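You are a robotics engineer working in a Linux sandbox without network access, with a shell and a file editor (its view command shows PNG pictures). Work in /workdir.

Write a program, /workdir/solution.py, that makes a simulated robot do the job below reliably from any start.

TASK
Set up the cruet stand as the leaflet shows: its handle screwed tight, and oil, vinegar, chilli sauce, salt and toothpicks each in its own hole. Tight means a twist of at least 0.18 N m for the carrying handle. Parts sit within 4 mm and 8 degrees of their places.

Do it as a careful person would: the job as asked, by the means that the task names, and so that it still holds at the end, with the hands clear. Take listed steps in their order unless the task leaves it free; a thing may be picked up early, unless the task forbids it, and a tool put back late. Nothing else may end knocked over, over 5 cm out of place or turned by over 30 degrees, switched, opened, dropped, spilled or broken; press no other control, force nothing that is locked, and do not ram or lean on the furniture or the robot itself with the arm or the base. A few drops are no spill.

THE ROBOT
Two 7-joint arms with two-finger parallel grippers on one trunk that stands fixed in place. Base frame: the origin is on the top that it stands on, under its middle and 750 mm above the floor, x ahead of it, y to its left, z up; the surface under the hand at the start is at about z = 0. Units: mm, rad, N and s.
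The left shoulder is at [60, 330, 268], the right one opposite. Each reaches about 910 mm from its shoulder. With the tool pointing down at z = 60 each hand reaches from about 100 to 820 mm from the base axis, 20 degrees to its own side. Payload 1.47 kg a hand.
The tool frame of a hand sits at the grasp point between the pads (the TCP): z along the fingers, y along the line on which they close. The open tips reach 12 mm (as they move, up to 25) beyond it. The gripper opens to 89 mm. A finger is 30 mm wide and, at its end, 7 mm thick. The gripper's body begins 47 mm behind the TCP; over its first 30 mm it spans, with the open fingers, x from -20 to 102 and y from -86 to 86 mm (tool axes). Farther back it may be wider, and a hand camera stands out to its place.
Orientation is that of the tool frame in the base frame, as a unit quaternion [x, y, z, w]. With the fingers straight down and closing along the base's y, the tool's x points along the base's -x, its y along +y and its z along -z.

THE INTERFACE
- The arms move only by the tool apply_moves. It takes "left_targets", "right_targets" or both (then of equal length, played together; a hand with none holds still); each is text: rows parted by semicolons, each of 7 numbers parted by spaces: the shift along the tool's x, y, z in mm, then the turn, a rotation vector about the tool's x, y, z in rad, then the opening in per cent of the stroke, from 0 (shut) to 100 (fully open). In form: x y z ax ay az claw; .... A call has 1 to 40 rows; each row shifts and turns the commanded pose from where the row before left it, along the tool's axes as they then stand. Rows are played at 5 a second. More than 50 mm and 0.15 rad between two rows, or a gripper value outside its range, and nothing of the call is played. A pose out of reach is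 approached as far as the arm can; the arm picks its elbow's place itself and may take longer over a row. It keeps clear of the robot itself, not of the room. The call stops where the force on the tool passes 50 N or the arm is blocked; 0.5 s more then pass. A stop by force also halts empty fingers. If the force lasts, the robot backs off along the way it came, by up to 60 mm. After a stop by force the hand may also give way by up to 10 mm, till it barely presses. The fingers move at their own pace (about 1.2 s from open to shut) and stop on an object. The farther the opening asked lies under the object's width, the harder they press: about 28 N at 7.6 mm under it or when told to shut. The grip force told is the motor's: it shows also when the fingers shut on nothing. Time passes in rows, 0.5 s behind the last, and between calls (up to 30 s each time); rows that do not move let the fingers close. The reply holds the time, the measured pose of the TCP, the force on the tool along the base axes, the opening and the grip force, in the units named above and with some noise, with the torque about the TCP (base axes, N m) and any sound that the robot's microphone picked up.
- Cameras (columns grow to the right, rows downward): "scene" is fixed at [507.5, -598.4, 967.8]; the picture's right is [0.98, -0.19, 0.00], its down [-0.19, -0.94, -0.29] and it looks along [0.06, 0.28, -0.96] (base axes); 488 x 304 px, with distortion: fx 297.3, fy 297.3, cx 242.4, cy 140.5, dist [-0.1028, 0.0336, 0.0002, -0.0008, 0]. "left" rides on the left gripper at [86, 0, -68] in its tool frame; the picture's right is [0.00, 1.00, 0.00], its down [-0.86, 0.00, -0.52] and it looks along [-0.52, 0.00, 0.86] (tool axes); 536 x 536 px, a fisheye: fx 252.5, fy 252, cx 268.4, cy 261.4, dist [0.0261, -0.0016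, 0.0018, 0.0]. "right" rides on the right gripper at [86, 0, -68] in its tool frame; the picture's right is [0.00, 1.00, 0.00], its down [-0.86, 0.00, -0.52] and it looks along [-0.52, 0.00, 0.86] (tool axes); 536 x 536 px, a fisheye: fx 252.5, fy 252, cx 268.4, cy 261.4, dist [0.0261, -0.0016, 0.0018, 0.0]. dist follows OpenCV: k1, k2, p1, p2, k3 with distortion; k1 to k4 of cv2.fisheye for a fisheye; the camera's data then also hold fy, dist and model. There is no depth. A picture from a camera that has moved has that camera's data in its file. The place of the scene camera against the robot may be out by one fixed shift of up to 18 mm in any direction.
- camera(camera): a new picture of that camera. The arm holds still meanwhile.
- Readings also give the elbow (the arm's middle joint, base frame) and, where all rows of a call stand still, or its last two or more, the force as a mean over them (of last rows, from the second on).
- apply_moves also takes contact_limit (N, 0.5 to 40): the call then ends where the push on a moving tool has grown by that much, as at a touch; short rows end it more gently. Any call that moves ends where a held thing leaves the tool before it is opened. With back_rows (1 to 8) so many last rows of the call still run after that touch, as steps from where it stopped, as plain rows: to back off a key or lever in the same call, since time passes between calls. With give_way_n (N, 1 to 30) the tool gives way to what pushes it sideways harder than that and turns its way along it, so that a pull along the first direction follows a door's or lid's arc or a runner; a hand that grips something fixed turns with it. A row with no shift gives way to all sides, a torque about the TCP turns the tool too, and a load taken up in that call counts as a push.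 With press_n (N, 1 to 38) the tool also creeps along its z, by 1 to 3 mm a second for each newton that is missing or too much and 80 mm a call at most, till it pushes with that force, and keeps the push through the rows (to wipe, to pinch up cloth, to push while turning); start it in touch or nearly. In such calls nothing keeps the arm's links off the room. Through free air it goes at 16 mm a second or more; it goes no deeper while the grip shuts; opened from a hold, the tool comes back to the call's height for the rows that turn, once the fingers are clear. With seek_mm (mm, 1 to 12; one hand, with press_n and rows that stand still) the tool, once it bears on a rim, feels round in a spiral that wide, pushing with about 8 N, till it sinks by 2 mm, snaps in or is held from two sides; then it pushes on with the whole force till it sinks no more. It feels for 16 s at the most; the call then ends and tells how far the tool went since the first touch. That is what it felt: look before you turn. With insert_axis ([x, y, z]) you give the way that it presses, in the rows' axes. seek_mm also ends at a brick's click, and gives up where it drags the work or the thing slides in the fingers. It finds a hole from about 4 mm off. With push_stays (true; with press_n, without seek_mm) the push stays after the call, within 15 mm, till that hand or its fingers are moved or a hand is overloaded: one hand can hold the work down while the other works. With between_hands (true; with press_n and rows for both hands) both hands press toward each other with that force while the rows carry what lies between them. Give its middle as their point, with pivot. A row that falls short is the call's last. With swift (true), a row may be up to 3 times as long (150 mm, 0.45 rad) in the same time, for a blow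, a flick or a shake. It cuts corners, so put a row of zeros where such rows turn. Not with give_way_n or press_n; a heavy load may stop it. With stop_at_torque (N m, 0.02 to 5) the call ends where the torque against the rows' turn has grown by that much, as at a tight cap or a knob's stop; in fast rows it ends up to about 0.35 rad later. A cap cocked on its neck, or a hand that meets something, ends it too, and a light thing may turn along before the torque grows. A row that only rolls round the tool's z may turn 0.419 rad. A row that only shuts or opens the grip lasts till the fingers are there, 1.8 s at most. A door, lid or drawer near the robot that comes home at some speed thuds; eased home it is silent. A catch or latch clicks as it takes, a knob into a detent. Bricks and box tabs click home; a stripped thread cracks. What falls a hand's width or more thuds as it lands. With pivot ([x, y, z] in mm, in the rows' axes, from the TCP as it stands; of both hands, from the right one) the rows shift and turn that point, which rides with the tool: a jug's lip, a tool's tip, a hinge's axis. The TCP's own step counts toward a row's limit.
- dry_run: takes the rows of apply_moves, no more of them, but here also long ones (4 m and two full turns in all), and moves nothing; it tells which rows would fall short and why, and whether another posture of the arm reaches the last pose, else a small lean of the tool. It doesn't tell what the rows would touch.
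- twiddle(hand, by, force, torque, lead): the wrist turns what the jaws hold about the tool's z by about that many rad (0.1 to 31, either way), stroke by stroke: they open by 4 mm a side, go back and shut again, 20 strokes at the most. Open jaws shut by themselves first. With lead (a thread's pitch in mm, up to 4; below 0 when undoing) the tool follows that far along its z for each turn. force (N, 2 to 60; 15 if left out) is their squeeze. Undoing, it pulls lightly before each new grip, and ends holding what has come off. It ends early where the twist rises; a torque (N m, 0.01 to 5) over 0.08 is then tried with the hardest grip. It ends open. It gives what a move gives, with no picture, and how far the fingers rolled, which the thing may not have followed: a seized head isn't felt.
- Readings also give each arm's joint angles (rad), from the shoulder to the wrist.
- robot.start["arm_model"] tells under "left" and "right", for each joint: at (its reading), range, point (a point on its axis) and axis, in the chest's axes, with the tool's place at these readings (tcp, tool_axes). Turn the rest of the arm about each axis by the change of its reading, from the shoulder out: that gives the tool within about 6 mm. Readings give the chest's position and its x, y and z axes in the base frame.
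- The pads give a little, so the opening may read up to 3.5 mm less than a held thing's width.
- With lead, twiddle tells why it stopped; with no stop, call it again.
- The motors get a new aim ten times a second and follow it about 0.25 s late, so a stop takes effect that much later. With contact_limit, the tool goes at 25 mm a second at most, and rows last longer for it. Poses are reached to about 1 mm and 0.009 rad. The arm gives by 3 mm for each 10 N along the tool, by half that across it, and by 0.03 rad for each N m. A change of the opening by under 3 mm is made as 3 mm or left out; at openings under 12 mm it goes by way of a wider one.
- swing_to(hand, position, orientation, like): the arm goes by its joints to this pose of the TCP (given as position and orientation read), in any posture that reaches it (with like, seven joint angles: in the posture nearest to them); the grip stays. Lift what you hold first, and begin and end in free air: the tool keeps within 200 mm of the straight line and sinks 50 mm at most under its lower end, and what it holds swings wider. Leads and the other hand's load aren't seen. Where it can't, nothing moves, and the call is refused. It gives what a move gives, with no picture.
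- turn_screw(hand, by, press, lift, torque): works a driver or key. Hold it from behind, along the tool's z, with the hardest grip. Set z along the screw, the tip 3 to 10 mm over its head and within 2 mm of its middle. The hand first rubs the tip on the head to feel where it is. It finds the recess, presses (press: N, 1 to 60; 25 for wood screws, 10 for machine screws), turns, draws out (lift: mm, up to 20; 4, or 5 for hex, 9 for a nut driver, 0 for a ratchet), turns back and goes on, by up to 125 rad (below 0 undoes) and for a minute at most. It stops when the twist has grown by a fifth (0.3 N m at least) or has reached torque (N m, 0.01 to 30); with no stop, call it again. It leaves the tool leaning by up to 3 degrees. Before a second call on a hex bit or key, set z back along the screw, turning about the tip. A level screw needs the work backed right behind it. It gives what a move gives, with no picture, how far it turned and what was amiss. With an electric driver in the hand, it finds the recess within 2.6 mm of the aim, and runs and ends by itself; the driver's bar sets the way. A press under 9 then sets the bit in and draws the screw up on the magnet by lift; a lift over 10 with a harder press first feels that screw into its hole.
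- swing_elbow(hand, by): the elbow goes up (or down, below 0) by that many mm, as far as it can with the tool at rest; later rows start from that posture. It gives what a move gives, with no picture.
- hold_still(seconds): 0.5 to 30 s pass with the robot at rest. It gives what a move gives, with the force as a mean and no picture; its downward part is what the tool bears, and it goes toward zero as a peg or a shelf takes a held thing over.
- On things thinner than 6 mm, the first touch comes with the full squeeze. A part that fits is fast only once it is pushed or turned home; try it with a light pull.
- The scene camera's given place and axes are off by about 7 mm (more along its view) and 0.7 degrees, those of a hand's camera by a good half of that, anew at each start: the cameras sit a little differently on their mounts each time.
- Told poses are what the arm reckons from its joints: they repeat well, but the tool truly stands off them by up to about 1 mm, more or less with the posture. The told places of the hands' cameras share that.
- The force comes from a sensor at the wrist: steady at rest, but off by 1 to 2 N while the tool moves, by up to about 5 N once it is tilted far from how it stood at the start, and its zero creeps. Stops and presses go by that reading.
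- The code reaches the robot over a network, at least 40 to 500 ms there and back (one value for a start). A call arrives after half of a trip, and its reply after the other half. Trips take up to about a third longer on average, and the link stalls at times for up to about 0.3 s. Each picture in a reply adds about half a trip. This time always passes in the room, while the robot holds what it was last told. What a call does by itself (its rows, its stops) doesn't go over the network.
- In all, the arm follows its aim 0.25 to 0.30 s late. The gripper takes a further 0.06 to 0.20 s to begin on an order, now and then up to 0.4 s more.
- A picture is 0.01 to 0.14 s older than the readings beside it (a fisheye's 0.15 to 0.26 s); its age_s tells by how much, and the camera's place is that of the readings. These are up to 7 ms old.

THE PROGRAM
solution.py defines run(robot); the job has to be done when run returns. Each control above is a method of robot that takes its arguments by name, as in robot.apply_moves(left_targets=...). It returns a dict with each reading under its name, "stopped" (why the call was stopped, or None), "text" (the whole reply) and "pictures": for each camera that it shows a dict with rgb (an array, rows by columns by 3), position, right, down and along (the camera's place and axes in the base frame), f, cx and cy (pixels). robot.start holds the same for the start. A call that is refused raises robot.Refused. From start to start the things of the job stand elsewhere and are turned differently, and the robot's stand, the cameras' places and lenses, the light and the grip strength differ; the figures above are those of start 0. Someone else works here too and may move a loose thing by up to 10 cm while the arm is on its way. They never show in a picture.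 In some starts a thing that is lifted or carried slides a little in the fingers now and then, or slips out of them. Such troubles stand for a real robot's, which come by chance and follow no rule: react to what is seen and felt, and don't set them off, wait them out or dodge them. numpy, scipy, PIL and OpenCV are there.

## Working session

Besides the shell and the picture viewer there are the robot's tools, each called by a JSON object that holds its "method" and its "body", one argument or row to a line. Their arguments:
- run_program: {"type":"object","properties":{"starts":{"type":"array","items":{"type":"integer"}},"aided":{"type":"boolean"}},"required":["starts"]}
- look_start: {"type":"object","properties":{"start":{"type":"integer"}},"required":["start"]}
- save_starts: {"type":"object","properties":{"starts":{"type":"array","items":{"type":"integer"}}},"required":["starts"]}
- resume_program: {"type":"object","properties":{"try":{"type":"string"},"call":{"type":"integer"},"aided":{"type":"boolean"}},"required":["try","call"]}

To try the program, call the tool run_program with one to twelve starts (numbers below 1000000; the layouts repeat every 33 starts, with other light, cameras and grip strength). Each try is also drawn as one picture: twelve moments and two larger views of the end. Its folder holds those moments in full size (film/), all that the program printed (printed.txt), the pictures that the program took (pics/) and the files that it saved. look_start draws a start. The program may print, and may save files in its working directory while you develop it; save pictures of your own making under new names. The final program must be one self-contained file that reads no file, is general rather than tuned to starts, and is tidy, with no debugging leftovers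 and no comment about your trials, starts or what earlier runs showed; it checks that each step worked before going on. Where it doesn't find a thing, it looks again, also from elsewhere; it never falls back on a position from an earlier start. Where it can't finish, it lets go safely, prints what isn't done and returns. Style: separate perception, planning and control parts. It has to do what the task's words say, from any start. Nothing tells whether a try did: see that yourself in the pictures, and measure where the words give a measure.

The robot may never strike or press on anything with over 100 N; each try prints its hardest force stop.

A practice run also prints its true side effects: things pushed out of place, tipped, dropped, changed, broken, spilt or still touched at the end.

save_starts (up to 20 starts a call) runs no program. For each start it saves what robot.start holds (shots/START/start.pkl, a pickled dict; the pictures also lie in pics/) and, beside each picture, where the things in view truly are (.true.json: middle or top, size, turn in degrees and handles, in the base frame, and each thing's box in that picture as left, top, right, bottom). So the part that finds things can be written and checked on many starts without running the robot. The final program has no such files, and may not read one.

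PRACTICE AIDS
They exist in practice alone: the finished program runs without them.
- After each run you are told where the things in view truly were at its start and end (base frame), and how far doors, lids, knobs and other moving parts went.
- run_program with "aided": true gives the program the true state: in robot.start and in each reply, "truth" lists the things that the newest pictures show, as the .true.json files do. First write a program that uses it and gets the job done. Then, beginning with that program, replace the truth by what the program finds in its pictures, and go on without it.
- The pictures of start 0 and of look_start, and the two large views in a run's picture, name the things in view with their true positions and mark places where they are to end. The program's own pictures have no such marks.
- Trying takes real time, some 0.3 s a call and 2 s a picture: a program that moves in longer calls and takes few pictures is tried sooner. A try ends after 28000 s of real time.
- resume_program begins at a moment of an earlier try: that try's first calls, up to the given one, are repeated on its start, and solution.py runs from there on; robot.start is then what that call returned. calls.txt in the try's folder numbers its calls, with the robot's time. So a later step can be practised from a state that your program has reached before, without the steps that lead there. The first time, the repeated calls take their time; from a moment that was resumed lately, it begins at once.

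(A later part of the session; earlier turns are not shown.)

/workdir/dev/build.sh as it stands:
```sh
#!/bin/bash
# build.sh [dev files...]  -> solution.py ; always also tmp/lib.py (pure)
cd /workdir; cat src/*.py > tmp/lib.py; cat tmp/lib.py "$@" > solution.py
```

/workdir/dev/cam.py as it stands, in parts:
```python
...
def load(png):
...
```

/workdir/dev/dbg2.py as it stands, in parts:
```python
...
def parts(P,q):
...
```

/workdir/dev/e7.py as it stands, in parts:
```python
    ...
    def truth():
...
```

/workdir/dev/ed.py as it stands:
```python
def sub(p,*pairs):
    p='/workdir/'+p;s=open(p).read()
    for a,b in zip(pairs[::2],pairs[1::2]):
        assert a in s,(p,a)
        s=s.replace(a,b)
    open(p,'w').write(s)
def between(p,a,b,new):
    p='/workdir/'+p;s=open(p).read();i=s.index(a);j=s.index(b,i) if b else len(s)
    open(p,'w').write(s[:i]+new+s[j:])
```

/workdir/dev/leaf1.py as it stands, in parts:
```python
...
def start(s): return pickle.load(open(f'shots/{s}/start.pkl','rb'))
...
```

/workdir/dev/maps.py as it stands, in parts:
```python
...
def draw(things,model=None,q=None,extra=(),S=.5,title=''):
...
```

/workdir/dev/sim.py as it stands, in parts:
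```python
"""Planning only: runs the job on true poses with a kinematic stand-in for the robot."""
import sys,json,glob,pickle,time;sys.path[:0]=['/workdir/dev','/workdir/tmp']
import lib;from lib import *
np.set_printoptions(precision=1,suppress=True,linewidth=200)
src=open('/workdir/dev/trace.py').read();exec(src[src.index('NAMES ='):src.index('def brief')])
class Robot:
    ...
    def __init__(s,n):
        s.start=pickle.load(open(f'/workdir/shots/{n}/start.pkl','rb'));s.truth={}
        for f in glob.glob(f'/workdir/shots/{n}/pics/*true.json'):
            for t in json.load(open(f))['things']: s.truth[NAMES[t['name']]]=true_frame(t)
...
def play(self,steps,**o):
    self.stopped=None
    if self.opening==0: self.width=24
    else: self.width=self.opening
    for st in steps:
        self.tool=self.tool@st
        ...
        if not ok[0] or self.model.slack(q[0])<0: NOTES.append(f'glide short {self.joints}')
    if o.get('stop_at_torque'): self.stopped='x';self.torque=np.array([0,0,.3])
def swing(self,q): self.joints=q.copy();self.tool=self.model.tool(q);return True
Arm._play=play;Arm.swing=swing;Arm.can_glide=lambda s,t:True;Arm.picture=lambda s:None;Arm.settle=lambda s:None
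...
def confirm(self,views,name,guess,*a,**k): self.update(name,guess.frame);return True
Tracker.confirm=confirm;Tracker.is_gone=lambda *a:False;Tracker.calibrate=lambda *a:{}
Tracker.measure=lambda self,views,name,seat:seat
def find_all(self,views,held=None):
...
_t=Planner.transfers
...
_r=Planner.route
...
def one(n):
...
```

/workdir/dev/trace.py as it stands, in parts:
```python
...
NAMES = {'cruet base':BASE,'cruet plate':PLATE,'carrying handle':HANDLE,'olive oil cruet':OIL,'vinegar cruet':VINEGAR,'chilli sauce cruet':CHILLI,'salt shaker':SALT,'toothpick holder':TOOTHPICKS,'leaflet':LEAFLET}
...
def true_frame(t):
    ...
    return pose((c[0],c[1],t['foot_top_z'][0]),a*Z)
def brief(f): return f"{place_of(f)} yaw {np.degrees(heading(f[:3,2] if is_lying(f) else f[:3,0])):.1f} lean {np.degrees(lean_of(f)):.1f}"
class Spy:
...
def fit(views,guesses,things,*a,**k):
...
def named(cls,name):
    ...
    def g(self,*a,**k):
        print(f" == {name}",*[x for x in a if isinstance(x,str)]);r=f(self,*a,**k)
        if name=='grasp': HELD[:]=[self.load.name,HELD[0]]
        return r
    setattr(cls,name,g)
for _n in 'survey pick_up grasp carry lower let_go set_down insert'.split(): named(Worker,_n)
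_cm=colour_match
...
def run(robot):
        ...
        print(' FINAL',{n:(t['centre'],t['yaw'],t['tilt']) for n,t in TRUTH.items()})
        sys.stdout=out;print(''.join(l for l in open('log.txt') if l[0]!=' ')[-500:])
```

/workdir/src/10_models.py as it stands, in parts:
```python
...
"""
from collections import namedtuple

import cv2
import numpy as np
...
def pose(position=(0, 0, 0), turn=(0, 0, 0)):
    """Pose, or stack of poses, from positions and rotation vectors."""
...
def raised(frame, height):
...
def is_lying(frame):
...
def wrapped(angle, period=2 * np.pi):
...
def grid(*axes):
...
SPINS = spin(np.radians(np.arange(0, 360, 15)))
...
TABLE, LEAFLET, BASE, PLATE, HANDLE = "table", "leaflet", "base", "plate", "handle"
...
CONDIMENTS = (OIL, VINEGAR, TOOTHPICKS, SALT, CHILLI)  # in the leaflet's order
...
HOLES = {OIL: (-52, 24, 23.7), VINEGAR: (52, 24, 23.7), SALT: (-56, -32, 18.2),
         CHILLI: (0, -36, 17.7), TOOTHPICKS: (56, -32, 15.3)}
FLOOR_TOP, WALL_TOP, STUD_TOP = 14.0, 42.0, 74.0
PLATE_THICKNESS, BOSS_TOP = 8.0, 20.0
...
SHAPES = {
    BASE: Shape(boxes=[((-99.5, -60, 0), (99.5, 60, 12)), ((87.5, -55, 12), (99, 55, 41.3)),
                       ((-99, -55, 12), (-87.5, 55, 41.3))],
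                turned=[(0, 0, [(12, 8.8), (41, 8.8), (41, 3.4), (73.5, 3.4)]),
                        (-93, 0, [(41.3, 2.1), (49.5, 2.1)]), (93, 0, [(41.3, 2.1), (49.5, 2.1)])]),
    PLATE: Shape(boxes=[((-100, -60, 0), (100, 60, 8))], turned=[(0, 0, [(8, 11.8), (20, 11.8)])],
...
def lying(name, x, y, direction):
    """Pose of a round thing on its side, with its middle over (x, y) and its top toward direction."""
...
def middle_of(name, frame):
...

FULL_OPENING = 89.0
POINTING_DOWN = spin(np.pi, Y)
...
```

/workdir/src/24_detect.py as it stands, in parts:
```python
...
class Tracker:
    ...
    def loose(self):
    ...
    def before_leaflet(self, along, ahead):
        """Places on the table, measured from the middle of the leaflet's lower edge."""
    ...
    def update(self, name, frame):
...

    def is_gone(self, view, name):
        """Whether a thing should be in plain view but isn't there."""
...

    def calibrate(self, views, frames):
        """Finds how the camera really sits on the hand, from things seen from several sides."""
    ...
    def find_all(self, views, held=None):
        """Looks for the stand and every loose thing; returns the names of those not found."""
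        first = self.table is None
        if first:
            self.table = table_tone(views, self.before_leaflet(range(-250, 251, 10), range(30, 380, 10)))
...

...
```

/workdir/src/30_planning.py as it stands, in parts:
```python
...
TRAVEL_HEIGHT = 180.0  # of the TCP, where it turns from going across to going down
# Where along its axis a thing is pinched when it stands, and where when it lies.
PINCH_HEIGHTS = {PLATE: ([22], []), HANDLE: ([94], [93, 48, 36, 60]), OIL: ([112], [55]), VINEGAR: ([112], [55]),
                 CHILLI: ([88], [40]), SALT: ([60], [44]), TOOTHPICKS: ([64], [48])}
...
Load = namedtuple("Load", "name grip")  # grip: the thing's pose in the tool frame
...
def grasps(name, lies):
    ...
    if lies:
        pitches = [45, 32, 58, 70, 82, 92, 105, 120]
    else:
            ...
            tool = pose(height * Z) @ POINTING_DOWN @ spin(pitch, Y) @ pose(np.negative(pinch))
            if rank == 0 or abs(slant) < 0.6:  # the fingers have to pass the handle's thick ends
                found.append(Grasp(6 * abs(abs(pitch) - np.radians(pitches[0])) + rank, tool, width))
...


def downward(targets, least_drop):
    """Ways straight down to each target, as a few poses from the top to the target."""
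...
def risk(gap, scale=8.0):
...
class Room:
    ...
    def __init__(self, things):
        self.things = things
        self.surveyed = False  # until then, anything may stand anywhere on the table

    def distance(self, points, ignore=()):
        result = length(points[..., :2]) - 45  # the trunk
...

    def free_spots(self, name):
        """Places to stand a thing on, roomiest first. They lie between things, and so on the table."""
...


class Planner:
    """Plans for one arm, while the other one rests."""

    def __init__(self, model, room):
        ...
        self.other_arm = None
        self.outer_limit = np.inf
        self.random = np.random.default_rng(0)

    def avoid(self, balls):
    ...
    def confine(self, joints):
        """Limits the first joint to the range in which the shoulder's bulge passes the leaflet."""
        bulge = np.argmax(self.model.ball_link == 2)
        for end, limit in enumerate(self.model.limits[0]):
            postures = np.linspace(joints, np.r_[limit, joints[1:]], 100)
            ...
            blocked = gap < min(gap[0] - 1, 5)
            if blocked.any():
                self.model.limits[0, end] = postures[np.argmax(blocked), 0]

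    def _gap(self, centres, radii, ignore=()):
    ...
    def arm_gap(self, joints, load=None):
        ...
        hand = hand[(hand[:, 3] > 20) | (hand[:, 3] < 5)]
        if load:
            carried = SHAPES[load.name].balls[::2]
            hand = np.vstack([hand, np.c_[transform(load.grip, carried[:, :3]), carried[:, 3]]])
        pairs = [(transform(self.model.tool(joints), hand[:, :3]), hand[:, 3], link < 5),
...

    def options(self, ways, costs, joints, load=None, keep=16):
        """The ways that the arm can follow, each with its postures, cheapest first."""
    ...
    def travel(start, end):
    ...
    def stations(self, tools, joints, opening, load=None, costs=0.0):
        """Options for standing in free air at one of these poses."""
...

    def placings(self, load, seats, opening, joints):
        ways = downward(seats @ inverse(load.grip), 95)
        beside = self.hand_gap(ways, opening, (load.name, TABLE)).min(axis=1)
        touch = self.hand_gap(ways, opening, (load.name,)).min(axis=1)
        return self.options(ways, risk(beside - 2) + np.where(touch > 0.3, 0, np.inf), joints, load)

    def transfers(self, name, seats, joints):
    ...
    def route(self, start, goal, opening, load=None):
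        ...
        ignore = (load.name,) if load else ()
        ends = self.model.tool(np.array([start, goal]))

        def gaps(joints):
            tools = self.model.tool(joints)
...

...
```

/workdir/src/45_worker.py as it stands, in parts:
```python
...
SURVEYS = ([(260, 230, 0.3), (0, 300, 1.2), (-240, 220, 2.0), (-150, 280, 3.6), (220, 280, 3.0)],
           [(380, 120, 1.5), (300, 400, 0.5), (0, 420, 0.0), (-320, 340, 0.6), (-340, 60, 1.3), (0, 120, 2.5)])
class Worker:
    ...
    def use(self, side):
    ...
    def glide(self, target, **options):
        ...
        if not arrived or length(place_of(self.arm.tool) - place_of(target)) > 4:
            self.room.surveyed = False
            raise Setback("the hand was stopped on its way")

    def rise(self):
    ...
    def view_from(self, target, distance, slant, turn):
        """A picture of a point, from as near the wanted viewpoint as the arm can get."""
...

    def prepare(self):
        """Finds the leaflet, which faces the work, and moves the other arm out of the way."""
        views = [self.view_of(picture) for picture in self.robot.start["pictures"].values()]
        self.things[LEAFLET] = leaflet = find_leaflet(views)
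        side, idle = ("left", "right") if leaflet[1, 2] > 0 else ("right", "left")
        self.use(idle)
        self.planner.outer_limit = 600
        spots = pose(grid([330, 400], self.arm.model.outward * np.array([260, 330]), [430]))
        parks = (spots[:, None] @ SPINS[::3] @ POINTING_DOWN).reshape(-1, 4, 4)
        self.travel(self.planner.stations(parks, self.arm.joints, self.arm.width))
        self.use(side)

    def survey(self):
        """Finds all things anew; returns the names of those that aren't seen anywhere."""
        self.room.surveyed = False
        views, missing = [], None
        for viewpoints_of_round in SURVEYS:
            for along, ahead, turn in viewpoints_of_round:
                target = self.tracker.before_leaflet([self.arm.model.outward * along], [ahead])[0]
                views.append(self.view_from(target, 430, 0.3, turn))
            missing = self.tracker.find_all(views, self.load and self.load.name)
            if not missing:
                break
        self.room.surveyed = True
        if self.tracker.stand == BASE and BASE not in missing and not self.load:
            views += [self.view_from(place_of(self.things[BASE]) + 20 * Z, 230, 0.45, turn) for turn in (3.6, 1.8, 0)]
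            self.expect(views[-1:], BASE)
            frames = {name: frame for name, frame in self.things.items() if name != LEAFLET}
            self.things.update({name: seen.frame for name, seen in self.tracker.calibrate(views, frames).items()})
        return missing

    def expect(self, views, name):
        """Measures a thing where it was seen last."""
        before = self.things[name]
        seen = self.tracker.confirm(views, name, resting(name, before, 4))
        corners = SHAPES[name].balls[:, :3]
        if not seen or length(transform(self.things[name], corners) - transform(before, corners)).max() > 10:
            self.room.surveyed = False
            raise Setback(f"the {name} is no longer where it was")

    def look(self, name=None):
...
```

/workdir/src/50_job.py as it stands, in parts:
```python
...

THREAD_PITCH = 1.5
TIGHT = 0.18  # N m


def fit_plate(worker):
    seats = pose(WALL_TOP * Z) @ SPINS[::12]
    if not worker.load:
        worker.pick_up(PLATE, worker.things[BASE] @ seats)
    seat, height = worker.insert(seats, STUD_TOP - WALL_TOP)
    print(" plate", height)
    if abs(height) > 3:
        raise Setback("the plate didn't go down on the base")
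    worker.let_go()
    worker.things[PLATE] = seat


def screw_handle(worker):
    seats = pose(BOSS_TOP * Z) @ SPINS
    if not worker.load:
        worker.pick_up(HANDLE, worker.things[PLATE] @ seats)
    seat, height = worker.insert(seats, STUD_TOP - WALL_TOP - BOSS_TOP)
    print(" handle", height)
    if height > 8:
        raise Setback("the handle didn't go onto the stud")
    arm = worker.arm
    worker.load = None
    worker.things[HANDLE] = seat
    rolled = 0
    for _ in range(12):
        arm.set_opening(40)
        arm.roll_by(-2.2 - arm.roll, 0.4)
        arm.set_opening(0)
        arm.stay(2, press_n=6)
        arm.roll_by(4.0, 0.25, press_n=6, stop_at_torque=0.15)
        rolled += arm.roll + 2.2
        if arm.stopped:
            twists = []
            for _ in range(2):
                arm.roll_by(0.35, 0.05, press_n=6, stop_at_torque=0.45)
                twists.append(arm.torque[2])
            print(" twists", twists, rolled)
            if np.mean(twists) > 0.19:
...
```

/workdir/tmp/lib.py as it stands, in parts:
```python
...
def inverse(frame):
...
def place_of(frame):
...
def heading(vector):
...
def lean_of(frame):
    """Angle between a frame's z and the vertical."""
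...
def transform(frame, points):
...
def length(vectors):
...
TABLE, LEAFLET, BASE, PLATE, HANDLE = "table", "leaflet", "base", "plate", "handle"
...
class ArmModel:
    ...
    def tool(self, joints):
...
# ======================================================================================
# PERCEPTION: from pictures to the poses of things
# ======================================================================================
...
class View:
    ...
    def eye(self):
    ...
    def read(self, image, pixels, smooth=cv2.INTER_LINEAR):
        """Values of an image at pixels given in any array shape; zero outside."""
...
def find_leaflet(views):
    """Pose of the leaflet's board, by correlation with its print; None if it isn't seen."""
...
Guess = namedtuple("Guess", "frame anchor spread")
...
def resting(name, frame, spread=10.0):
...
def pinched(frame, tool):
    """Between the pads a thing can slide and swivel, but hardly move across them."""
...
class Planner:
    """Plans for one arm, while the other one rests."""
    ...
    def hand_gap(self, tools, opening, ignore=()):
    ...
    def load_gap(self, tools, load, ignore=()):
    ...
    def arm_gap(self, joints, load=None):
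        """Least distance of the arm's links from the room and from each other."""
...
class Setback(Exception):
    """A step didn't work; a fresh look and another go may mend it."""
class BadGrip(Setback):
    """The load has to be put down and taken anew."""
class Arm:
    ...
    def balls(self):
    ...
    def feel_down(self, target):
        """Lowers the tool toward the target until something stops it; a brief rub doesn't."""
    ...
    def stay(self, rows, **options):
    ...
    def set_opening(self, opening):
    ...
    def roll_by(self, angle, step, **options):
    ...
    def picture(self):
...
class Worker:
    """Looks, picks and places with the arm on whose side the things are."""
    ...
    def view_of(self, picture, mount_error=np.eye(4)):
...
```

```bash
cd /workdir && cat > /tmp/t.py <<'EOF'
import sys;sys.path[:0]=['/workdir/dev']
from dbg2 import *
import sim
def route(self,s,g,op,load=None):
    t=time.time();r=sim._r(self,s,g,op,load)
    if r is None or len(r)>2:
        e=self.model.tool(np.array([s,g]));ig=(load.name,) if load else ()
        print('route',None if r is None else len(r),f'{time.time()-t:.1f}s',s,g,place_of(e).round().tolist(),'lean',np.degrees(np.pi-lean_of(e)),load and load.name,'gaps',self.arm_gap(np.array([s,g]),load),self.hand_gap(e,op,ig),self.load_gap(e,load) if load else '', parts(self,s),parts(self,g))
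    return r
Planner.route=route
for n in sys.argv[1:]: print(one(int(n)))
EOF
(OMP_NUM_THREADS=1 python3 /tmp/t.py 0 > /tmp/a.txt &  OMP_NUM_THREADS=1 python3 /tmp/t.py 11 22 26 > /tmp/b.txt; wait); cat /tmp/a.txt /tmp/b.txt | cut -c1-330
```

```text
route None 11.1s [ 2.1 -0.5 -2.3  1.7 -0.1  1.1  2.5] [ 1.7 -1.2 -2.   1.5  0.3  1.4 -2. ] [[585.0, -484.0, 180.0], [584.0, -495.0, 180.0]] lean [17. 82.] handle gaps [31. 31.] [48. 48.] [74.2 74.2] {} {}
route None 7.9s [ 2.1 -0.5 -2.3  1.7 -0.1  1.1  2.5] [ 2.  -0.9 -2.6  1.5  0.8  1.6 -2.2] [[585.0, -484.0, 180.0], [584.0, -495.0, 180.0]] lean [17. 82.] handle gaps [31. 31.] [48. 48.] [74.2 74.2] {} {}
route None 13.9s [ 2.1 -0.5 -2.3  1.7 -0.1  1.1  2.5] [ 2.7 -0.9  2.6  1.4  1.4  2.1 -2.4] [[585.0, -484.0, 180.0], [584.0, -495.0, 180.0]] lean [17. 82.] handle gaps [31. 31.] [48. 48.] [74.2 74.2] {} {}
route None 13.3s [ 2.1 -0.5 -2.3  1.7 -0.1  1.1  2.5] [ 2.9 -1.4  2.   1.   2.1  2.6 -2.3] [[585.0, -484.0, 180.0], [589.0, -496.0, 180.0]] lean [17. 82.] handle gaps [31. 31.] [48. 48.] [74.2 74.2] {} {}
route None 7.3s [ 2.1 -0.5 -2.3  1.7 -0.1  1.1  2.5] [ 1.7 -1.2 -2.   1.5  0.3  1.4 -2. ] [[585.0, -484.0, 180.0], [584.0, -495.0, 180.0]] lean [17. 82.] handle gaps [31. 31.] [48. 48.] [74.2 74.2] {} {}
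route None 7.3s [ 2.1 -0.5 -2.3  1.7 -0.1  1.1  2.5] [ 2.  -0.9 -2.6  1.5  0.8  1.6 -2.2] [[585.0, -484.0, 180.0], [584.0, -495.0, 180.0]] lean [17. 82.] handle gaps [31. 31.] [48. 48.] [74.2 74.2] {} {}
route None 11.3s [ 2.1 -0.5 -2.3  1.7 -0.1  1.1  2.5] [ 2.7 -0.9  2.6  1.4  1.4  2.1 -2.4] [[585.0, -484.0, 180.0], [584.0, -495.0, 180.0]] lean [17. 82.] handle gaps [31. 31.] [48. 48.] [74.2 74.2] {} {}
route None 10.1s [ 2.1 -0.5 -2.3  1.7 -0.1  1.1  2.5] [ 2.9 -1.4  2.   1.   2.1  2.6 -2.3] [[585.0, -484.0, 180.0], [589.0, -496.0, 180.0]] lean [17. 82.] handle gaps [31. 31.] [48. 48.] [74.2 74.2] {} {}
0 97s pla 7/0/54; han 15/17/27; Setback: no clear way was found; Setback: no clear way was found
route 3 12.2s [-2.3 -1.2  0.9  2.7  0.8  1.5 -2.4] [-2.5  1.5  2.4  2.6 -0.8  1.9 -0.2] [[179.0, 571.0, 195.0], [248.0, 484.0, 234.0]] lean [0. 0.] oil gaps [31. 31.] [48. 48.] [43.8 21.3] {} {'back': (1, 3)}
route 3 2.7s [-2.5  1.5  2.3  2.7 -0.9  1.8 -0.2] [-2.5 -0.9  0.8  2.6  0.4  1.7 -0.5] [[248.0, 484.0, 209.0], [65.0, 506.0, 194.0]] lean [ 0. 24.] None gaps [31. 31.] [36.9 44.2]  {'back': (-4, 3)} {}
route 3 4.4s [-2.5 -0.8  0.9  2.6  0.6  1.4 -0.4] [-2.3  0.8  2.2  2.6 -0.8  1.4 -0.8] [[103.0, 586.0, 180.0], [357.0, 425.0, 185.0]] lean [12. 12.] toothpicks gaps [31. 31.] [48.  26.3] [74.  31.3] {} {}
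route None 15.0s [-2.1  0.8  2.1  2.5 -0.7  1.2 -1. ] [ 0.7 -1.6 -0.8  2.8 -0.9  1.8  1.5] [[390.0, 345.0, 180.0], [244.0, 428.0, 181.0]] lean [0. 0.] salt gaps [31. 31.] [48.  27.8] [68.2 28.3] {} {'back': (4, 3)}
11 52s pla 8/0/54; han 3/45/57; han 4/0/57; oil 7/0/52; vin 8/24/52; too 9/12/58; sal 15/0/64; chi 12/24/52
route None 5.5s [-1.3 -0.4  0.8  2.1  0.3  1.3  2.5] [ 0.5 -0.8 -0.7  2.2 -0.4  1.7 -2.3] [[432.0, -474.0, 288.0], [307.0, -454.0, 333.0]] lean [0.1 7.1] None gaps [31. 31.] [48. 48.]  {} {}
route 3 0.6s [-2.5 -0.9  2.2  1.1  0.8  1.3  2.4] [-1.8  0.8  2.3  2.5 -0.8  1.3 -1.7] [[760.0, -218.0, 195.0], [400.0, -255.0, 234.0]] lean [12. 12.] vinegar gaps [31. 31.] [48. 48.] [65.7 21.3] {} {}
22 18s pla 8/0/54; han 5/45/57; han 3/0/57; oil 5/0/52; vin 7/12/52; too 8/12/58; sal 8/0/64; chi 7/12/52
route None 4.1s [-1.2 -0.3  0.8  2.2  0.2  1.2  2.6] [ 0.6 -0.8 -0.7  2.2 -0.4  1.7 -2.3] [[453.0, -454.0, 264.0], [315.0, -446.0, 333.0]] lean [0.1 7.1] None gaps [31. 31.] [48. 48.]  {} {}
route 3 1.0s [-1.1  0.7  1.2  1.7 -0.7  1.3  0.1] [-1.9  1.1  2.1  2.4 -0.8  1.5  0.1] [[612.0, -449.0, 195.0], [401.0, -382.0, 234.0]] lean [0. 0.] vinegar gaps [31. 31.] [48. 48.] [56.2 21.3] {} {}
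route 3 1.1s [-2.4 -0.9  2.2  1.3  0.9  1.2 -0.7] [-2.3  0.5  2.5  2.6 -0.6  1.1  1.9] [[738.0, -236.0, 180.0], [397.0, -323.0, 185.0]] lean [12. 12.] toothpicks gaps [31. 31.] [48.  26.3] [66.2 31.3] {} {}
route 3 0.5s [-2.3  0.5  2.5  2.6 -0.6  1.1  1.9] [-2.5 -0.7  2.3  1.4  0.5  1.2  1.5] [[397.0, -323.0, 180.0], [673.0, -274.0, 180.0]] lean [12.  0.] None gaps [31. 31.] [22. 48.]  {} {}
26 20s pla 6/0/54; han 10/20/57; han 3/0/57; oil 3/0/52; vin 4/0/52; too 9/12/58; sal 9/0/64; chi 9/12/52
```

```bash
cd /workdir && cat > /tmp/t.py <<'EOF'
import sys,json,glob,pickle,time;sys.path[:0]=['/workdir/dev','/workdir/tmp']
import lib;from lib import *
np.set_printoptions(precision=0,suppress=True,linewidth=200)
src=open('/workdir/dev/trace.py').read();exec(src[src.index('NAMES ='):src.index('def brief')])
class R:
    def __init__(s,n):
        s.start=pickle.load(open(f'/workdir/shots/{n}/start.pkl','rb'));s.truth={}
        for f in glob.glob(f'/workdir/shots/{n}/pics/*true.json'):
            for t in json.load(open(f))['things']: s.truth[NAMES[t['name']]]=true_frame(t)
def one(n):
    r=R(n);w=Worker(r);views=[w.view_of(p) for p in r.start['pictures'].values()];t=time.time();L=find_leaflet(views);T=r.truth[LEAFLET]
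    side='left' if T[1,2]>0 else 'right';a=w.arms[side]
    c=np.array([[-210,299,0],[210,299,0.]]);k=np.argmin(length(transform(T,c)-a.model.shoulder));e=(transform(L,c)-transform(T,c))[k]
    d=length((transform(T,c)[k]-a.model.shoulder)[:2]);d2=length((transform(L,c)[k]-a.model.shoulder)[:2])
    hand=transform(inverse(T),[place_of(a.tool)])[0]
    return f"{n}: e{length(e):.0f} r{d:.0f}/{d2:.0f} hand{hand}"
import multiprocessing as mp
with mp.Pool(2) as p: print(' | '.join(p.map(one,range(40))))
EOF
OMP_NUM_THREADS=1 python3 /tmp/t.py
```

```text
0: e5 r117/112 hand[-199.  227.  146.] | 1: e13 r118/118 hand[167. 271. 179.] | 2: e7 r164/158 hand[251.  86. 368.] | 3: e8 r179/171 hand[-208.  124.  476.] | 4: e8 r195/199 hand[-101.   41.  440.] | 5: e6 r107/102 hand[-180.  231.  142.] | 6: e7 r187/183 hand[183.  64. 455.] | 7: e5 r146/150 hand[-182.  129.  411.] | 8: e3 r128/130 hand[-170.  204.  249.] | 9: e1 r194/194 hand[596. 126. 357.] | 10: e5 r100/98 hand[208. 180. 179.] | 11: e30 r244/234 hand[194.  69. 607.] | 12: e8 r149/152 hand[637. 190. 266.] | 13: e3 r194/192 hand[-238.   60.  406.] | 14: e5 r161/156 hand[-165.  178.  383.] | 15: e10 r143/152 hand[210. 103. 356.] | 16: e10 r129/122 hand[-84. 256. 251.] | 17: e19 r183/187 hand[-63.  86. 349.] | 18: e9 r162/167 hand[262. 141. 376.] | 19: e3 r141/139 hand[-92.  89. 378.] | 20: e2 r153/151 hand[690. 262. 247.] | 21: e6 r124/119 hand[ 44.  64. 329.] | 22: e3 r148/146 hand[-184.  116.  384.] | 23: e8 r169/162 hand[564. 108. 401.] | 24: e4 r144/148 hand[108. 122. 405.] | 25: e3 r173/170 hand[ 16.  96. 340.] | 26: e14 r149/144 hand[-171.   92.  377.] | 27: e25 r187/175 hand[-247.   94.  399.] | 28: e9 r178/186 hand[232. 213. 310.] | 29: e7 r114/108 hand[221. 228. 285.] | 30: e4 r154/151 hand[-143.   67.  385.] | 31: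 e5 r182/185 hand[305. 177. 408.] | 32: e2 r168/168 hand[168. 164. 371.] | 33: e4 r117/113 hand[-183.  221.  149.] | 34: e3 r118/116 hand[203. 221. 142.] | 35: e5 r166/170 hand[290. 153. 389.] | 36: e19 r179/161 hand[-473.   42.  447.] | 37: e3 r195/193 hand[-66. 152. 408.] | 38: e2 r107/106 hand[-179.  137.  294.] | 39: e4 r186/189 hand[189. 150. 421.]
```

View /workdir/runs/019_start52/film.png

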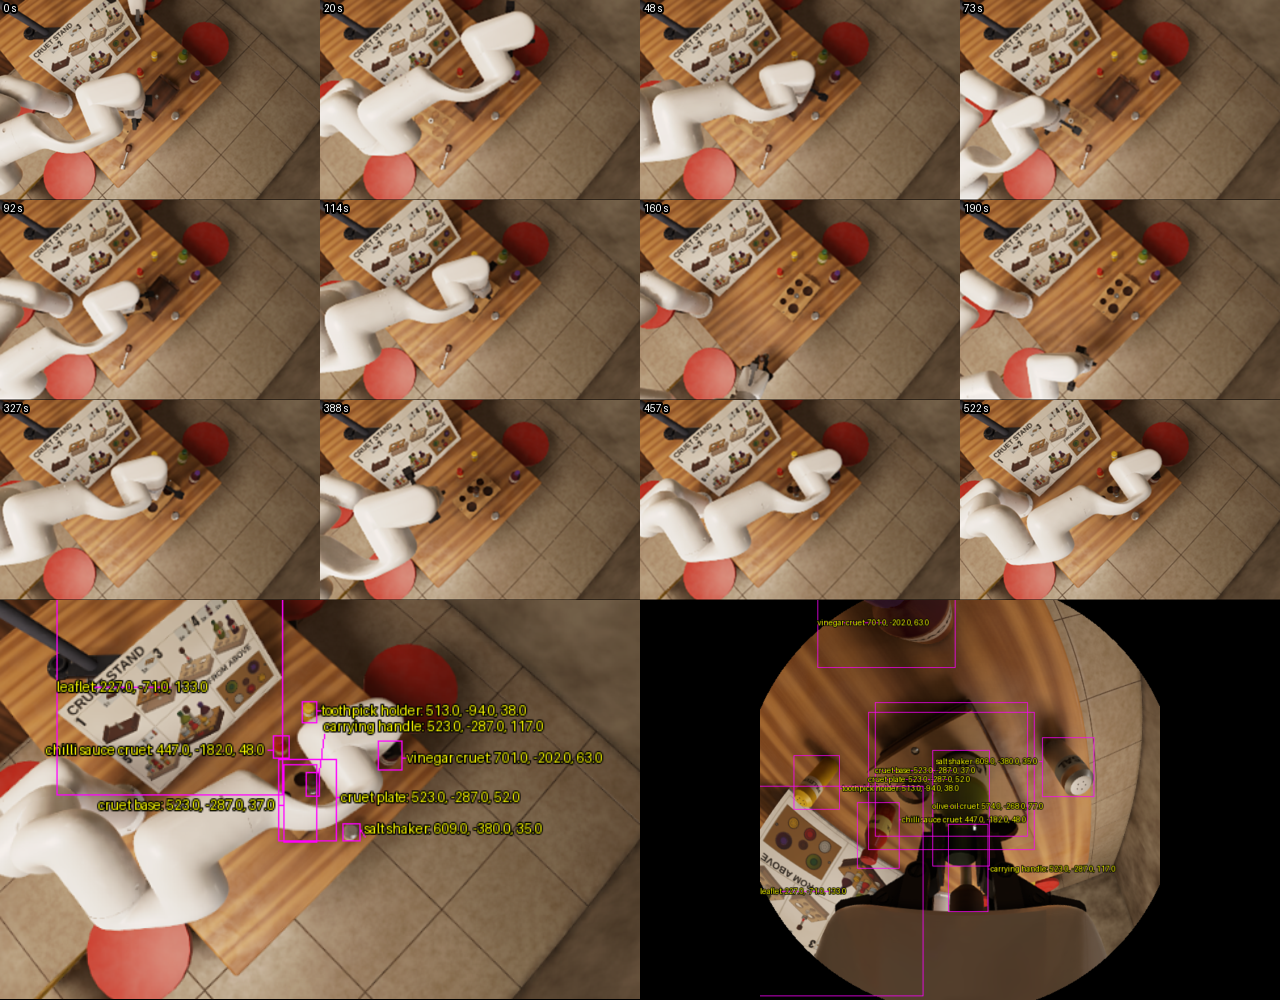

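```bash
cd /workdir && python3 - <<'EOF'
import sys;sys.path[:0]=['dev']
from ed import *
sub('src/30_planning.py','HANDLE: ([94], [93, 48, 36, 60])','HANDLE: ([94], [93, 48, 36, 60, 8])',
'''            if rank == 0 or abs(slant) < 0.6:  # the fingers have to pass the handle's thick ends''','''            if not lies or width > shape.radius or abs(slant) < 0.6:  # on the stem, the thick ends are in the way''',
'pitches = [45, 32, 58, 70, 82, 92, 105, 120]','pitches = [45, 32, 58, 70, 82, 92, 105, 120, 135]',
'''        self.surveyed = False  # until then, anything may stand anywhere on the table
''','''        self.surveyed = False  # until then, anything may stand anywhere on the table
        self.ground = None  # places that are known to be on the table
''','''            if load:
                tipped = lean_of(tools @ load.grip) > lean_of(ends @ load.grip).max() + 0.3
''','''            if load:
                tipped = (lean_of(tools @ load.grip) > lean + 0.3) & (lean < 0.6)
''','''        ends = self.model.tool(np.array([start, goal]))

''','''        lean = lean_of(self.model.tool(np.array([start, goal])) @ load.grip).max() if load else 0

''','''        self.outer_limit = np.inf
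''','''        self.outer_limit = np.inf
        self.first_range = model.limits[0].copy()
''','''        for end, limit in enumerate(self.model.limits[0]):''','''        for end, limit in enumerate(self.first_range):''','''            if blocked.any():
                self.model.limits[0, end] = postures[np.argmax(blocked), 0]
''','''            self.model.limits[0, end] = postures[np.argmax(blocked), 0] if blocked.any() else limit
''')
between('src/30_planning.py','    def free_spots(self','class Planner','''    def free_seats(self, name, near, upright):
        """The roomiest places on the table to stand or lay a round thing on, in all its turns."""
        between = self.ground[:, None] + np.multiply.outer([0.2, 0.35, 0.5], self.ground - self.ground[:, None])
        spots = pose(np.vstack([near * (1, 1, 0), between.reshape(-1, 3)]))
        attitudes = [np.eye(4)] if upright else [lying(name, 0, 0, direction) for direction in np.arange(8) * np.pi / 4]
        seats = (spots[:, None] @ attitudes).reshape(-1, 4, 4)
        axes = transform(seats, np.outer([0.1, 0.5, 1.0, 1.6], SHAPES[name].height * Z))
        room = self.distance(axes, (name, TABLE)).min(axis=1) - SHAPES[name].radius
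        chosen = []
        for index in np.argsort(0.08 * length(axes[:, 1] - near) - np.minimum(room, 65)):
            if len(chosen) < 4 and room[index] > 8 and np.all(length(axes[chosen, 2] - axes[index, 2]) > 60):
                chosen.append(index)
        return (seats[chosen, None] @ SPINS).reshape(-1, 4, 4)


''')
between('src/45_worker.py','    def prepare(self','    def expect(self','''    def prepare(self):
        """Finds the leaflet, which faces the work, and moves the other arm out of the way."""
        views = [self.view_of(picture) for picture in self.robot.start["pictures"].values()]
        for _ in range(4):
            leaflet = find_leaflet(views)
            if leaflet is not None:
                break
            for arm in self.arms.values():
                arm.glide(raised(arm.tool, max(380 - arm.tool[2, 3], 0)), contact_limit=5)
                arm.roll_by(wrapped(arm.roll + 1.7, 5.6) - arm.roll, 0.3)
                views.append(self.view_of(arm.picture()))
        else:
            raise Setback("the leaflet is nowhere to be seen")
        self.things[LEAFLET] = leaflet
        side, idle = ("left", "right") if leaflet[1, 2] > 0 else ("right", "left")
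        self.use(idle)
        self.planner.outer_limit = 600
        spots = pose(grid([330, 400], self.arm.model.outward * np.array([260, 330]), [430]))
        parks = (spots[:, None] @ SPINS[::3] @ POINTING_DOWN).reshape(-1, 4, 4)
        self.travel(self.planner.stations(parks, self.arm.joints, self.arm.width))
        self.use(side)

    def survey(self):
        """Finds all things anew. Those that aren't seen anywhere drop out of self.things."""
        self.room.surveyed = False
        views = []
        for viewpoints_of_round in SURVEYS:
            for along, ahead, turn in viewpoints_of_round:
                target = self.tracker.before_leaflet([self.arm.model.outward * along], [ahead])[0]
                views.append(self.view_from(target, 430, 0.3, turn))
            missing = self.tracker.find_all(views, self.load and self.load.name)
            if not missing:
                break
        self.planner.confine(self.arm.joints)
        if self.tracker.stand in missing:
            raise Setback(f"the {self.tracker.stand} is nowhere to be seen")
        if self.room.ground is None:
            self.room.ground = np.array([middle_of(name, frame) * (1, 1, 0)
                                         for name, frame in self.things.items() if name != LEAFLET])
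        self.room.surveyed = True
        if self.tracker.stand == BASE and not self.load:
            views += [self.view_from(place_of(self.things[BASE]) + 20 * Z, 230, 0.45, turn) for turn in (3.6, 1.8, 0)]
            self.expect(views[-1:], BASE)
            frames = {name: frame for name, frame in self.things.items() if name != LEAFLET}
            self.things.update({name: seen.frame for name, seen in self.tracker.calibrate(views, frames).items()})

    def upset(self, what):
        """A setback after which the room has to be surveyed again."""
        self.room.surveyed = False
        return Setback(what)

''')
between('src/45_worker.py','    def expect(self',None,'''    def expect(self, views, name, within=10.0):
        """Measures a thing where it was seen last."""
        before = self.things[name]
        if not self.tracker.confirm(views, name, resting(name, before, 4)) or shift(name, before, self.things[name]) > within:
            raise self.upset(f"the {name} is no longer where it was")

    def look(self, name=None):
        """Measures the load in the fingers and the named thing, and sees that the others are still there."""
        view = self.view()
        held = self.load and self.load.name
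        if held:
            if not self.tracker.confirm([view], held, pinched(self.things[held], self.arm.tool)):
                raise BadGrip(f"the {held} has shifted too far in the fingers")
            self.load = Load(held, inverse(self.arm.tool) @ self.things[held])
        if name:
            self.expect([view], name)
        for other in self.tracker.loose():
            if other in self.things and other not in (name, held) and self.tracker.is_gone(view, other):
                raise self.upset(f"the {other} is no longer where it was")

    # ---- handling

    def check_load(self):
        if self.load:
            name = self.load.name
            self.things[name] = self.arm.tool @ self.load.grip
            if self.arm.width < 3:
                self.load = None
                del self.things[name]
                raise self.upset(f"the {name} is not in the fingers")

    def take_hold(self, name, *choices):
        """Grips a thing by sight, so that it can go to one of the seats of the first workable choice."""
        transfers = next(filter(None, (self.planner.transfers(name, seats, self.arm.joints) for seats in choices)), [])
        option = self.travel([transfer.pick for transfer in transfers])
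        self.arm.set_opening(next(transfer.opening for transfer in transfers if transfer.pick is option))
        grip = inverse(option.way[-1]) @ self.things[name]
        self.look(name)
        self.glide(raised(self.things[name] @ inverse(grip), 45), contact_limit=6)
        self.look(name)
        self.glide(self.things[name] @ inverse(grip), contact_limit=4)
        self.origin = self.things[name]
        self.arm.set_opening(0)
        self.load = Load(name, inverse(self.arm.tool) @ self.things[name])
        self.check_load()
        return option.way

    def pick_up(self, name, *choices):
        way = self.take_hold(name, *choices)
        self.glide(raised(self.arm.tool, way[0, 2, 3] - way[-1, 2, 3]), stride=12)
        self.look()

    def carry(self, *choices):
        """Takes the load to above one of the seats of the first workable choice; returns that seat."""
        for seats in choices:
            placings = self.planner.placings(self.load, seats, self.arm.width + 12, self.arm.joints)
            if placings:
                return seats[self.travel(placings).index]
        raise BadGrip(f"the {self.load.name} can't be put down as it is held")

    def hover(self, seat, height):
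        """Brings the load to a height above a seat, if the hand has room there as the load now sits in it."""
        if not np.isfinite(self.planner.landings(self.load, seat[None], self.arm.width + 12)[1][0]):
            raise Setback(f"the {self.load.name} has slid in the fingers")
        self.glide(raised(seat, height) @ inverse(self.load.grip), contact_limit=6)

    def lower(self, seat):
        """Lowers the load until it is borne; returns how far above the seat it then is."""
        self.arm.feel_down(raised(seat, -4) @ inverse(self.load.grip))
        self.check_load()
        return self.things[self.load.name][2, 3] - seat[2, 3]

    def let_go(self):
        self.load = None
        self.arm.set_opening(min(self.arm.width + 12, FULL_OPENING))
        self.arm.glide(raised(self.arm.tool, max(70, TRAVEL_HEIGHT - self.arm.tool[2, 3])), contact_limit=8)

    def table_seats(self, name, near):
        """Where a thing may be put on the table: standing if it can be, else lying."""
        if name == PLATE:
            return [near[None]]
        return [self.room.free_seats(name, middle_of(name, near), upright) for upright in (True, False)]

    def set_down(self, blind=False):
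        """Puts the load on the table."""
        name = self.load.name
        seat = self.carry(*self.table_seats(name, self.origin))
        for _ in range(0 if blind else 2):
            self.look()
            self.hover(seat, 15)
        self.lower(seat)
        self.let_go()
        self.things[name] = seat

    def insert(self, seats, rim):
        """Lowers the load into the stand; returns its seat and its height above that.

        Seats are in the stand's frame; rim is the height at which the load begins to enter.
        """
        stand = self.tracker.stand
        seat = inverse(self.things[stand]) @ self.carry(self.things[stand] @ seats)
        for _ in range(2):
            self.look(stand if stand == PLATE else None)
            self.hover(self.things[stand] @ seat, rim + 8)
        seat = self.things[stand] @ seat
        return seat, self.lower(seat)
''')
sub('src/45_worker.py','''            self.room.surveyed = False
            raise Setback("the hand was stopped on its way")''','''            raise self.upset("the hand was stopped on its way")''')
sub('src/30_planning.py','''    def placings(self, load, seats, opening, joints):
        ways = downward(seats @ inverse(load.grip), 95)
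        beside = self.hand_gap(ways, opening, (load.name, TABLE)).min(axis=1)
        touch = self.hand_gap(ways, opening, (load.name,)).min(axis=1)
        return self.options(ways, risk(beside - 2) + np.where(touch > 0.3, 0, np.inf), joints, load)
''','''    def landings(self, load, seats, opening):
        """The ways down that put the load on the seats, and how cramped each is for the hand."""
        ways = downward(seats @ inverse(load.grip), 95)
        beside = self.hand_gap(ways, opening, (load.name, TABLE)).min(axis=1)
        touch = self.hand_gap(ways[:, -1], opening, (load.name,))
        return ways, risk(beside - 2) + np.where(touch > 0.3, 0, np.inf)

    def placings(self, load, seats, opening, joints):
        return self.options(*self.landings(load, seats, opening), joints, load)
''')
sub('src/10_models.py','''FULL_OPENING = 89.0''','''def shift(name, before, after):
    """How far the farthest part of a thing has moved between two poses."""
    points = SHAPES[name].balls[:, :3]
    return length(transform(after, points) - transform(before, points)).max()


FULL_OPENING = 89.0''')
sub('src/24_detect.py','''        first = self.table is None
''','''        leaflet = find_leaflet(views)
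        if leaflet is not None:
            self.things[LEAFLET] = leaflet
        first = self.table is None
''','''    def is_gone(self''','''    def sits_in_place(self, views, name):
        """Whether an assembled part is seen on its seat. Its depth and lean are measured too."""
        seat = self.things[name]
        guess = Guess(seat, pose(middle_of(name, seat)), (2, 2, 3, 0.04, 0.04, 1e-3))
        seen = fit(views, {name: guess}, self.things, (5, 5, 4, 3, 2, 2))[0][name]
        offset = length(middle_of(name, seen.frame) - middle_of(name, seat))
        return seen.points >= 25 and seen.support > 0.45 and offset < 4 and lean_of(seen.frame) < np.radians(8)

    def is_gone(self''')
between('src/50_job.py','THREAD_PITCH',None,'''TIGHT = 0.18  # N m
ATTEMPTS = 10  # for each step


def install(worker, name, seats, rim, leeway):
    """Brings a part to one of its seats in the stand and keeps hold of it there."""
    if name not in worker.things:
        raise worker.upset(f"the {name} is nowhere to be seen")
    if is_lying(worker.origin if worker.load else worker.things[name]):
        if not worker.load:
            worker.pick_up(name, *worker.table_seats(name, worker.things[name]))
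        worker.set_down()
        if is_lying(worker.things[name]):
            raise Setback(f"the {name} had to be laid in the open first")
    if not worker.load:
        worker.pick_up(name, worker.things[worker.tracker.stand] @ seats)
    seat, height = worker.insert(seats, rim)
    print("", name, height)
    if not -6 < height < leeway:
        raise Setback(f"the {name} didn't go down to its place")
    worker.tracker.assembled.append(name)
    worker.things[name] = seat


def fit_plate(worker):
    install(worker, PLATE, pose(WALL_TOP * Z) @ SPINS[::12], rim=STUD_TOP - WALL_TOP, leeway=4)
    worker.let_go()
    worker.expect([worker.view()], PLATE)


def mount_handle(worker):
    install(worker, HANDLE, pose(BOSS_TOP * Z) @ SPINS, rim=STUD_TOP - WALL_TOP - BOSS_TOP, leeway=9)


def screw_in(arm):
    """Turns the knob between the fingers stroke by stroke; returns the twist that it bears at last.

    The hand bears down meanwhile, so that the light stand doesn't turn along.
    """
    twist = 0.0
    for _ in range(12):
        arm.set_opening(42)
        arm.roll_by(-2.2 - arm.roll, 0.4)
        idle = arm.torque[2]
        arm.set_opening(0)
        arm.stay(2, press_n=6)
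        arm.roll_by(4.0, 0.25, press_n=6, stop_at_torque=0.15)
        if arm.stopped:
            twists = []
            for _ in range(2):
                arm.roll_by(0.35, 0.05, press_n=6, stop_at_torque=0.45)
                twists.append(0.45 if arm.stopped else arm.torque[2] - idle)
            twist = np.mean(twists)
            print(" twists", twists)
            if twist > 1.1 * TIGHT:
                break
    return twist


def tighten_handle(worker):
    if not worker.load:
        worker.take_hold(HANDLE, worker.things[HANDLE] @ SPINS)
    worker.load = None
    try:
        twist = screw_in(worker.arm)
    finally:
        worker.let_go()
    views = [worker.view()]
    worker.expect(views, PLATE, within=30)
    if twist < TIGHT or not worker.tracker.sits_in_place(views, HANDLE):
        raise Setback("the handle isn't screwed home")


def place_condiment(worker, name):
    seats = pose((*HOLES[name][:2], FLOOR_TOP - WALL_TOP)) @ SPINS
    install(worker, name, seats, rim=WALL_TOP + PLATE_THICKNESS - FLOOR_TOP, leeway=6)
    worker.let_go()
    views = [worker.view()]
    worker.expect(views, PLATE)
    if not worker.tracker.sits_in_place(views, name):
        print("NOT IN PLACE", name)


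def persist(worker, step):
    """Works at a step until it is done, mending what goes wrong; tells whether it was done."""
    trouble = None
    for _ in range(ATTEMPTS):
        try:
            if trouble:
                worker.rise()
            if isinstance(trouble, BadGrip) and worker.load:
                worker.set_down(blind=True)
                worker.room.surveyed = False
            if not worker.room.surveyed:
                worker.survey()
            step(worker)
            return True
        except (Setback, worker.robot.Refused) as setback:
            print(f"Trying again: {setback}.")
            trouble = setback
    return False


def run(robot):
    worker = Worker(robot)
    worker.prepare()
    for step in [fit_plate, mount_handle, tighten_handle] + [partial(place_condiment, name=name) for name in CONDIMENTS]:
        if not persist(worker, step):
            print("gave up")
            return
''')
sub('src/10_models.py','from collections import namedtuple\n','from collections import namedtuple\nfrom functools import partial\n')
sub('dev/trace.py',"if name=='grasp'","if name=='take_hold'",'survey pick_up grasp','survey take_hold')
sub('dev/sim.py','Tracker.measure=lambda self,views,name,seat:seat','Tracker.sits_in_place=lambda *a:True;lib.ATTEMPTS=3','self.torque=np.array([0,0,.3])',"self.torque=np.array([0,0,.3])\n    else: self.torque=np.zeros(3)")
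EOF
dev/build.sh dev/trace.py; OMP_NUM_THREADS=1 timeout 570 python3 dev/sim.py 0 8 20 27 15 1 | cut -c1-250
```

```text
0 19s pla 7/0/54; han 15/17/27; han 4/0/57; oil 4/0/52; vin 5/0/52; too 8/12/58; sal 8/0/64; chi 8/12/52
8 47s pla 10/0/54; handle NONE; han 14/15/58; Trying again: the handle had to be laid in the open first.; han 27/15/57; han 4/0/57; oil 5/0/52; vin 4/0/52; too 8/0/58; sal 10/0/64; chi 10/12/52
20 36s pla 8/0/54; handle NONE; han 12/20/39; Trying again: the handle had to be laid in the open first.; han 3/45/57; han 4/0/57; oil 6/12/52; vin 4/0/52; too 7/12/58; sal 10/0/64; chi 9/12/52
27 23s pla 11/0/54; han 11/2/57; han 6/0/57; oil 3/0/52; vin 5/0/52; too 8/0/58; sal 8/0/64; chi 8/12/52
15 17s pla 7/0/54; han 11/20/57; han 3/0/57; oil 4/0/52; vin 3/0/52; too 7/12/58; sal 8/12/64; chi 8/12/52
1 15s pla 7/0/54; han 13/20/39; han 4/0/57; oil 5/0/52; vin 3/0/52; too 7/0/58; sal 8/0/64; chi 8/12/52
```

```bash
cd /workdir && cat > /tmp/t.py <<'EOF'
import sys;sys.path[:0]=['/workdir/dev']
from dbg2 import *
import sim
from maps import draw
ims=[]
def transfers(self,name,seats,q):
    r=sim._t(self,name,seats,q)
    if name==HANDLE and is_lying(self.room.things[name]):
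        ims.append(draw(self.room.things,self.model if r else None,r[0].pick.joints if r else None,extra=list(transform(seats[::24],[[0,0,95]])[:,0]),title=f"{r[0].cost:.0f}/{r[0].pick.cost:.0f}" if r else 'none'))
    return r
Planner.transfers=transfers
lib.CONDIMENTS=()
for n in sys.argv[1:]: print(one(int(n)))
while len(ims)%3: ims.append(ims[0]*0)
cv2.imwrite('/workdir/tmp/m.png',np.vstack([np.hstack(ims[i:i+3]) for i in range(0,len(ims),3)]))
EOF
python3 /tmp/t.py 8 20
```

```text
8 41s Trying again: the handle had to be laid in the open first.
20 21s Trying again: the handle had to be laid in the open first.
```

View /workdir/tmp/m.png

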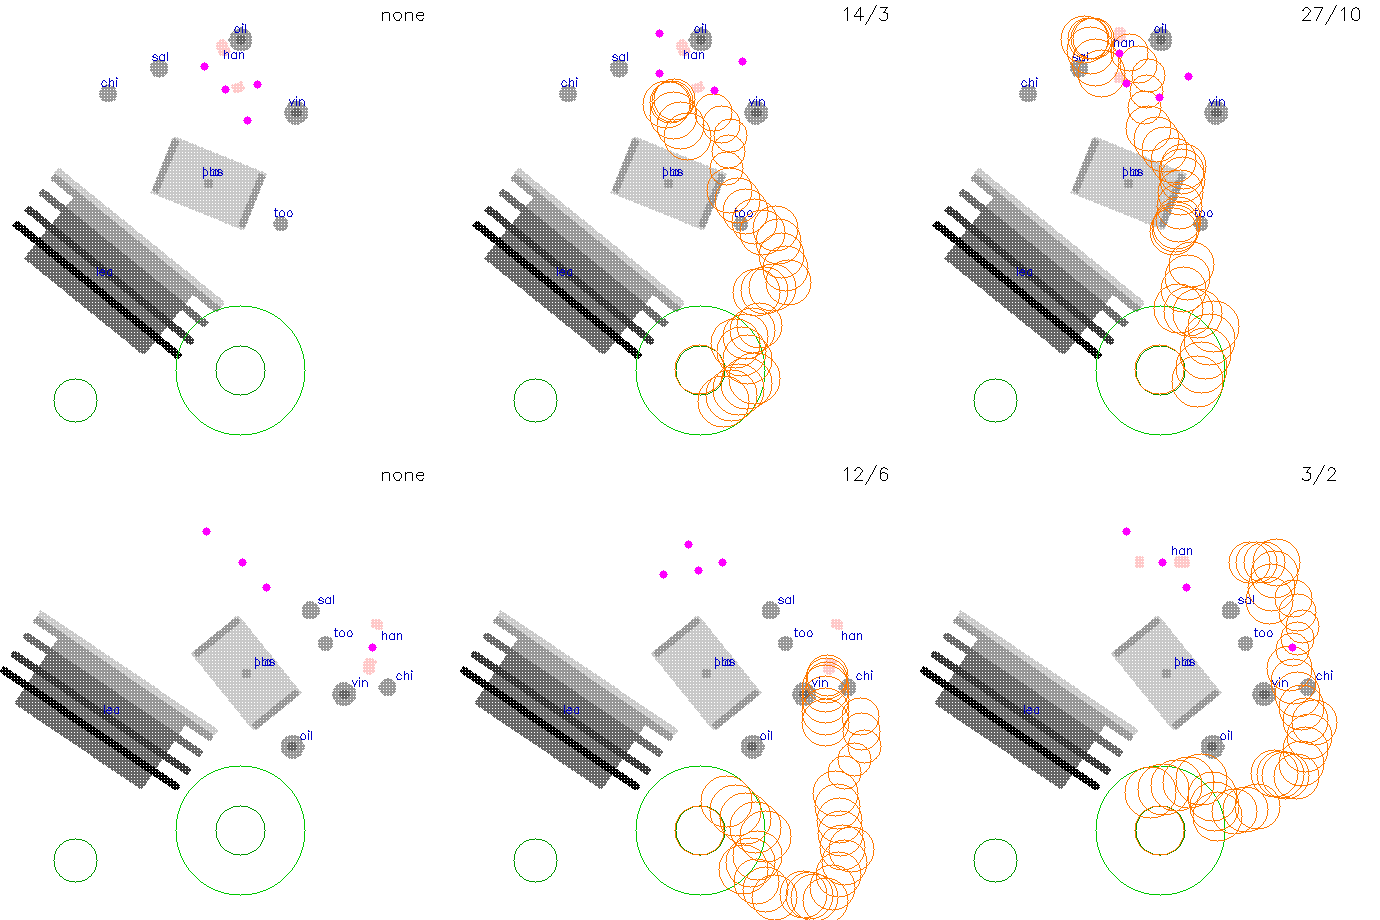

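```bash
cd /workdir && python3 - <<'EOF'
import sys;sys.path[:0]=['dev']
from ed import *
sub('src/30_planning.py','''    def free_seats(self, name, near, upright):
        """The roomiest places on the table to stand or lay a round thing on, in all its turns."""
''','''    def free_seats(self, name, near, attitudes):
        """The roomiest places on the table for a round thing in one of the attitudes, in all its turns."""
''','''        attitudes = [np.eye(4)] if upright else [lying(name, 0, 0, direction) for direction in np.arange(8) * np.pi / 4]
''','','''        chosen = []
        for index in np.argsort(0.08 * length(axes[:, 1] - near) - np.minimum(room, 65)):''','''        remote = 0.04 * length(axes[:, 1] - near) + 0.07 * length(axes[:, 1] - self.ground.mean(axis=0))
        chosen = []
        for index in np.argsort(remote - np.minimum(room, 65)):''')
sub('src/45_worker.py','''        return [self.room.free_seats(name, middle_of(name, near), upright) for upright in (True, False)]''','''        toward = heading(self.arm.model.shoulder - self.room.ground.mean(axis=0))
        attitudes = [np.eye(4)], [lying(name, 0, 0, toward + turn) for turn in (-0.9, 0, 0.9)]
        return [self.room.free_seats(name, middle_of(name, near), attitude) for attitude in attitudes]''')
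sub('dev/trace.py',"if l[0]!=' ')[-500:]","if l[0]!=' ')[-400:]")
EOF
dev/build.sh dev/trace.py; OMP_NUM_THREADS=1 timeout 570 python3 dev/sim.py 8 20 | cut -c1-250
```

```text
8 36s pla 10/0/54; handle NONE; han 12/15/39; Trying again: the handle had to be laid in the open first.; han 9/20/57; han 3/0/57; oil 5/0/52; vin 4/0/52; too 8/0/58; sal 10/0/64; chi 10/12/52
20 43s pla 8/0/54; handle NONE; han 11/20/39; Trying again: the handle had to be laid in the open first.; han 7/45/57; han 3/0/57; oil 6/12/52; vin 4/0/52; too 7/12/58; sal 10/0/64; chi 9/12/52
```

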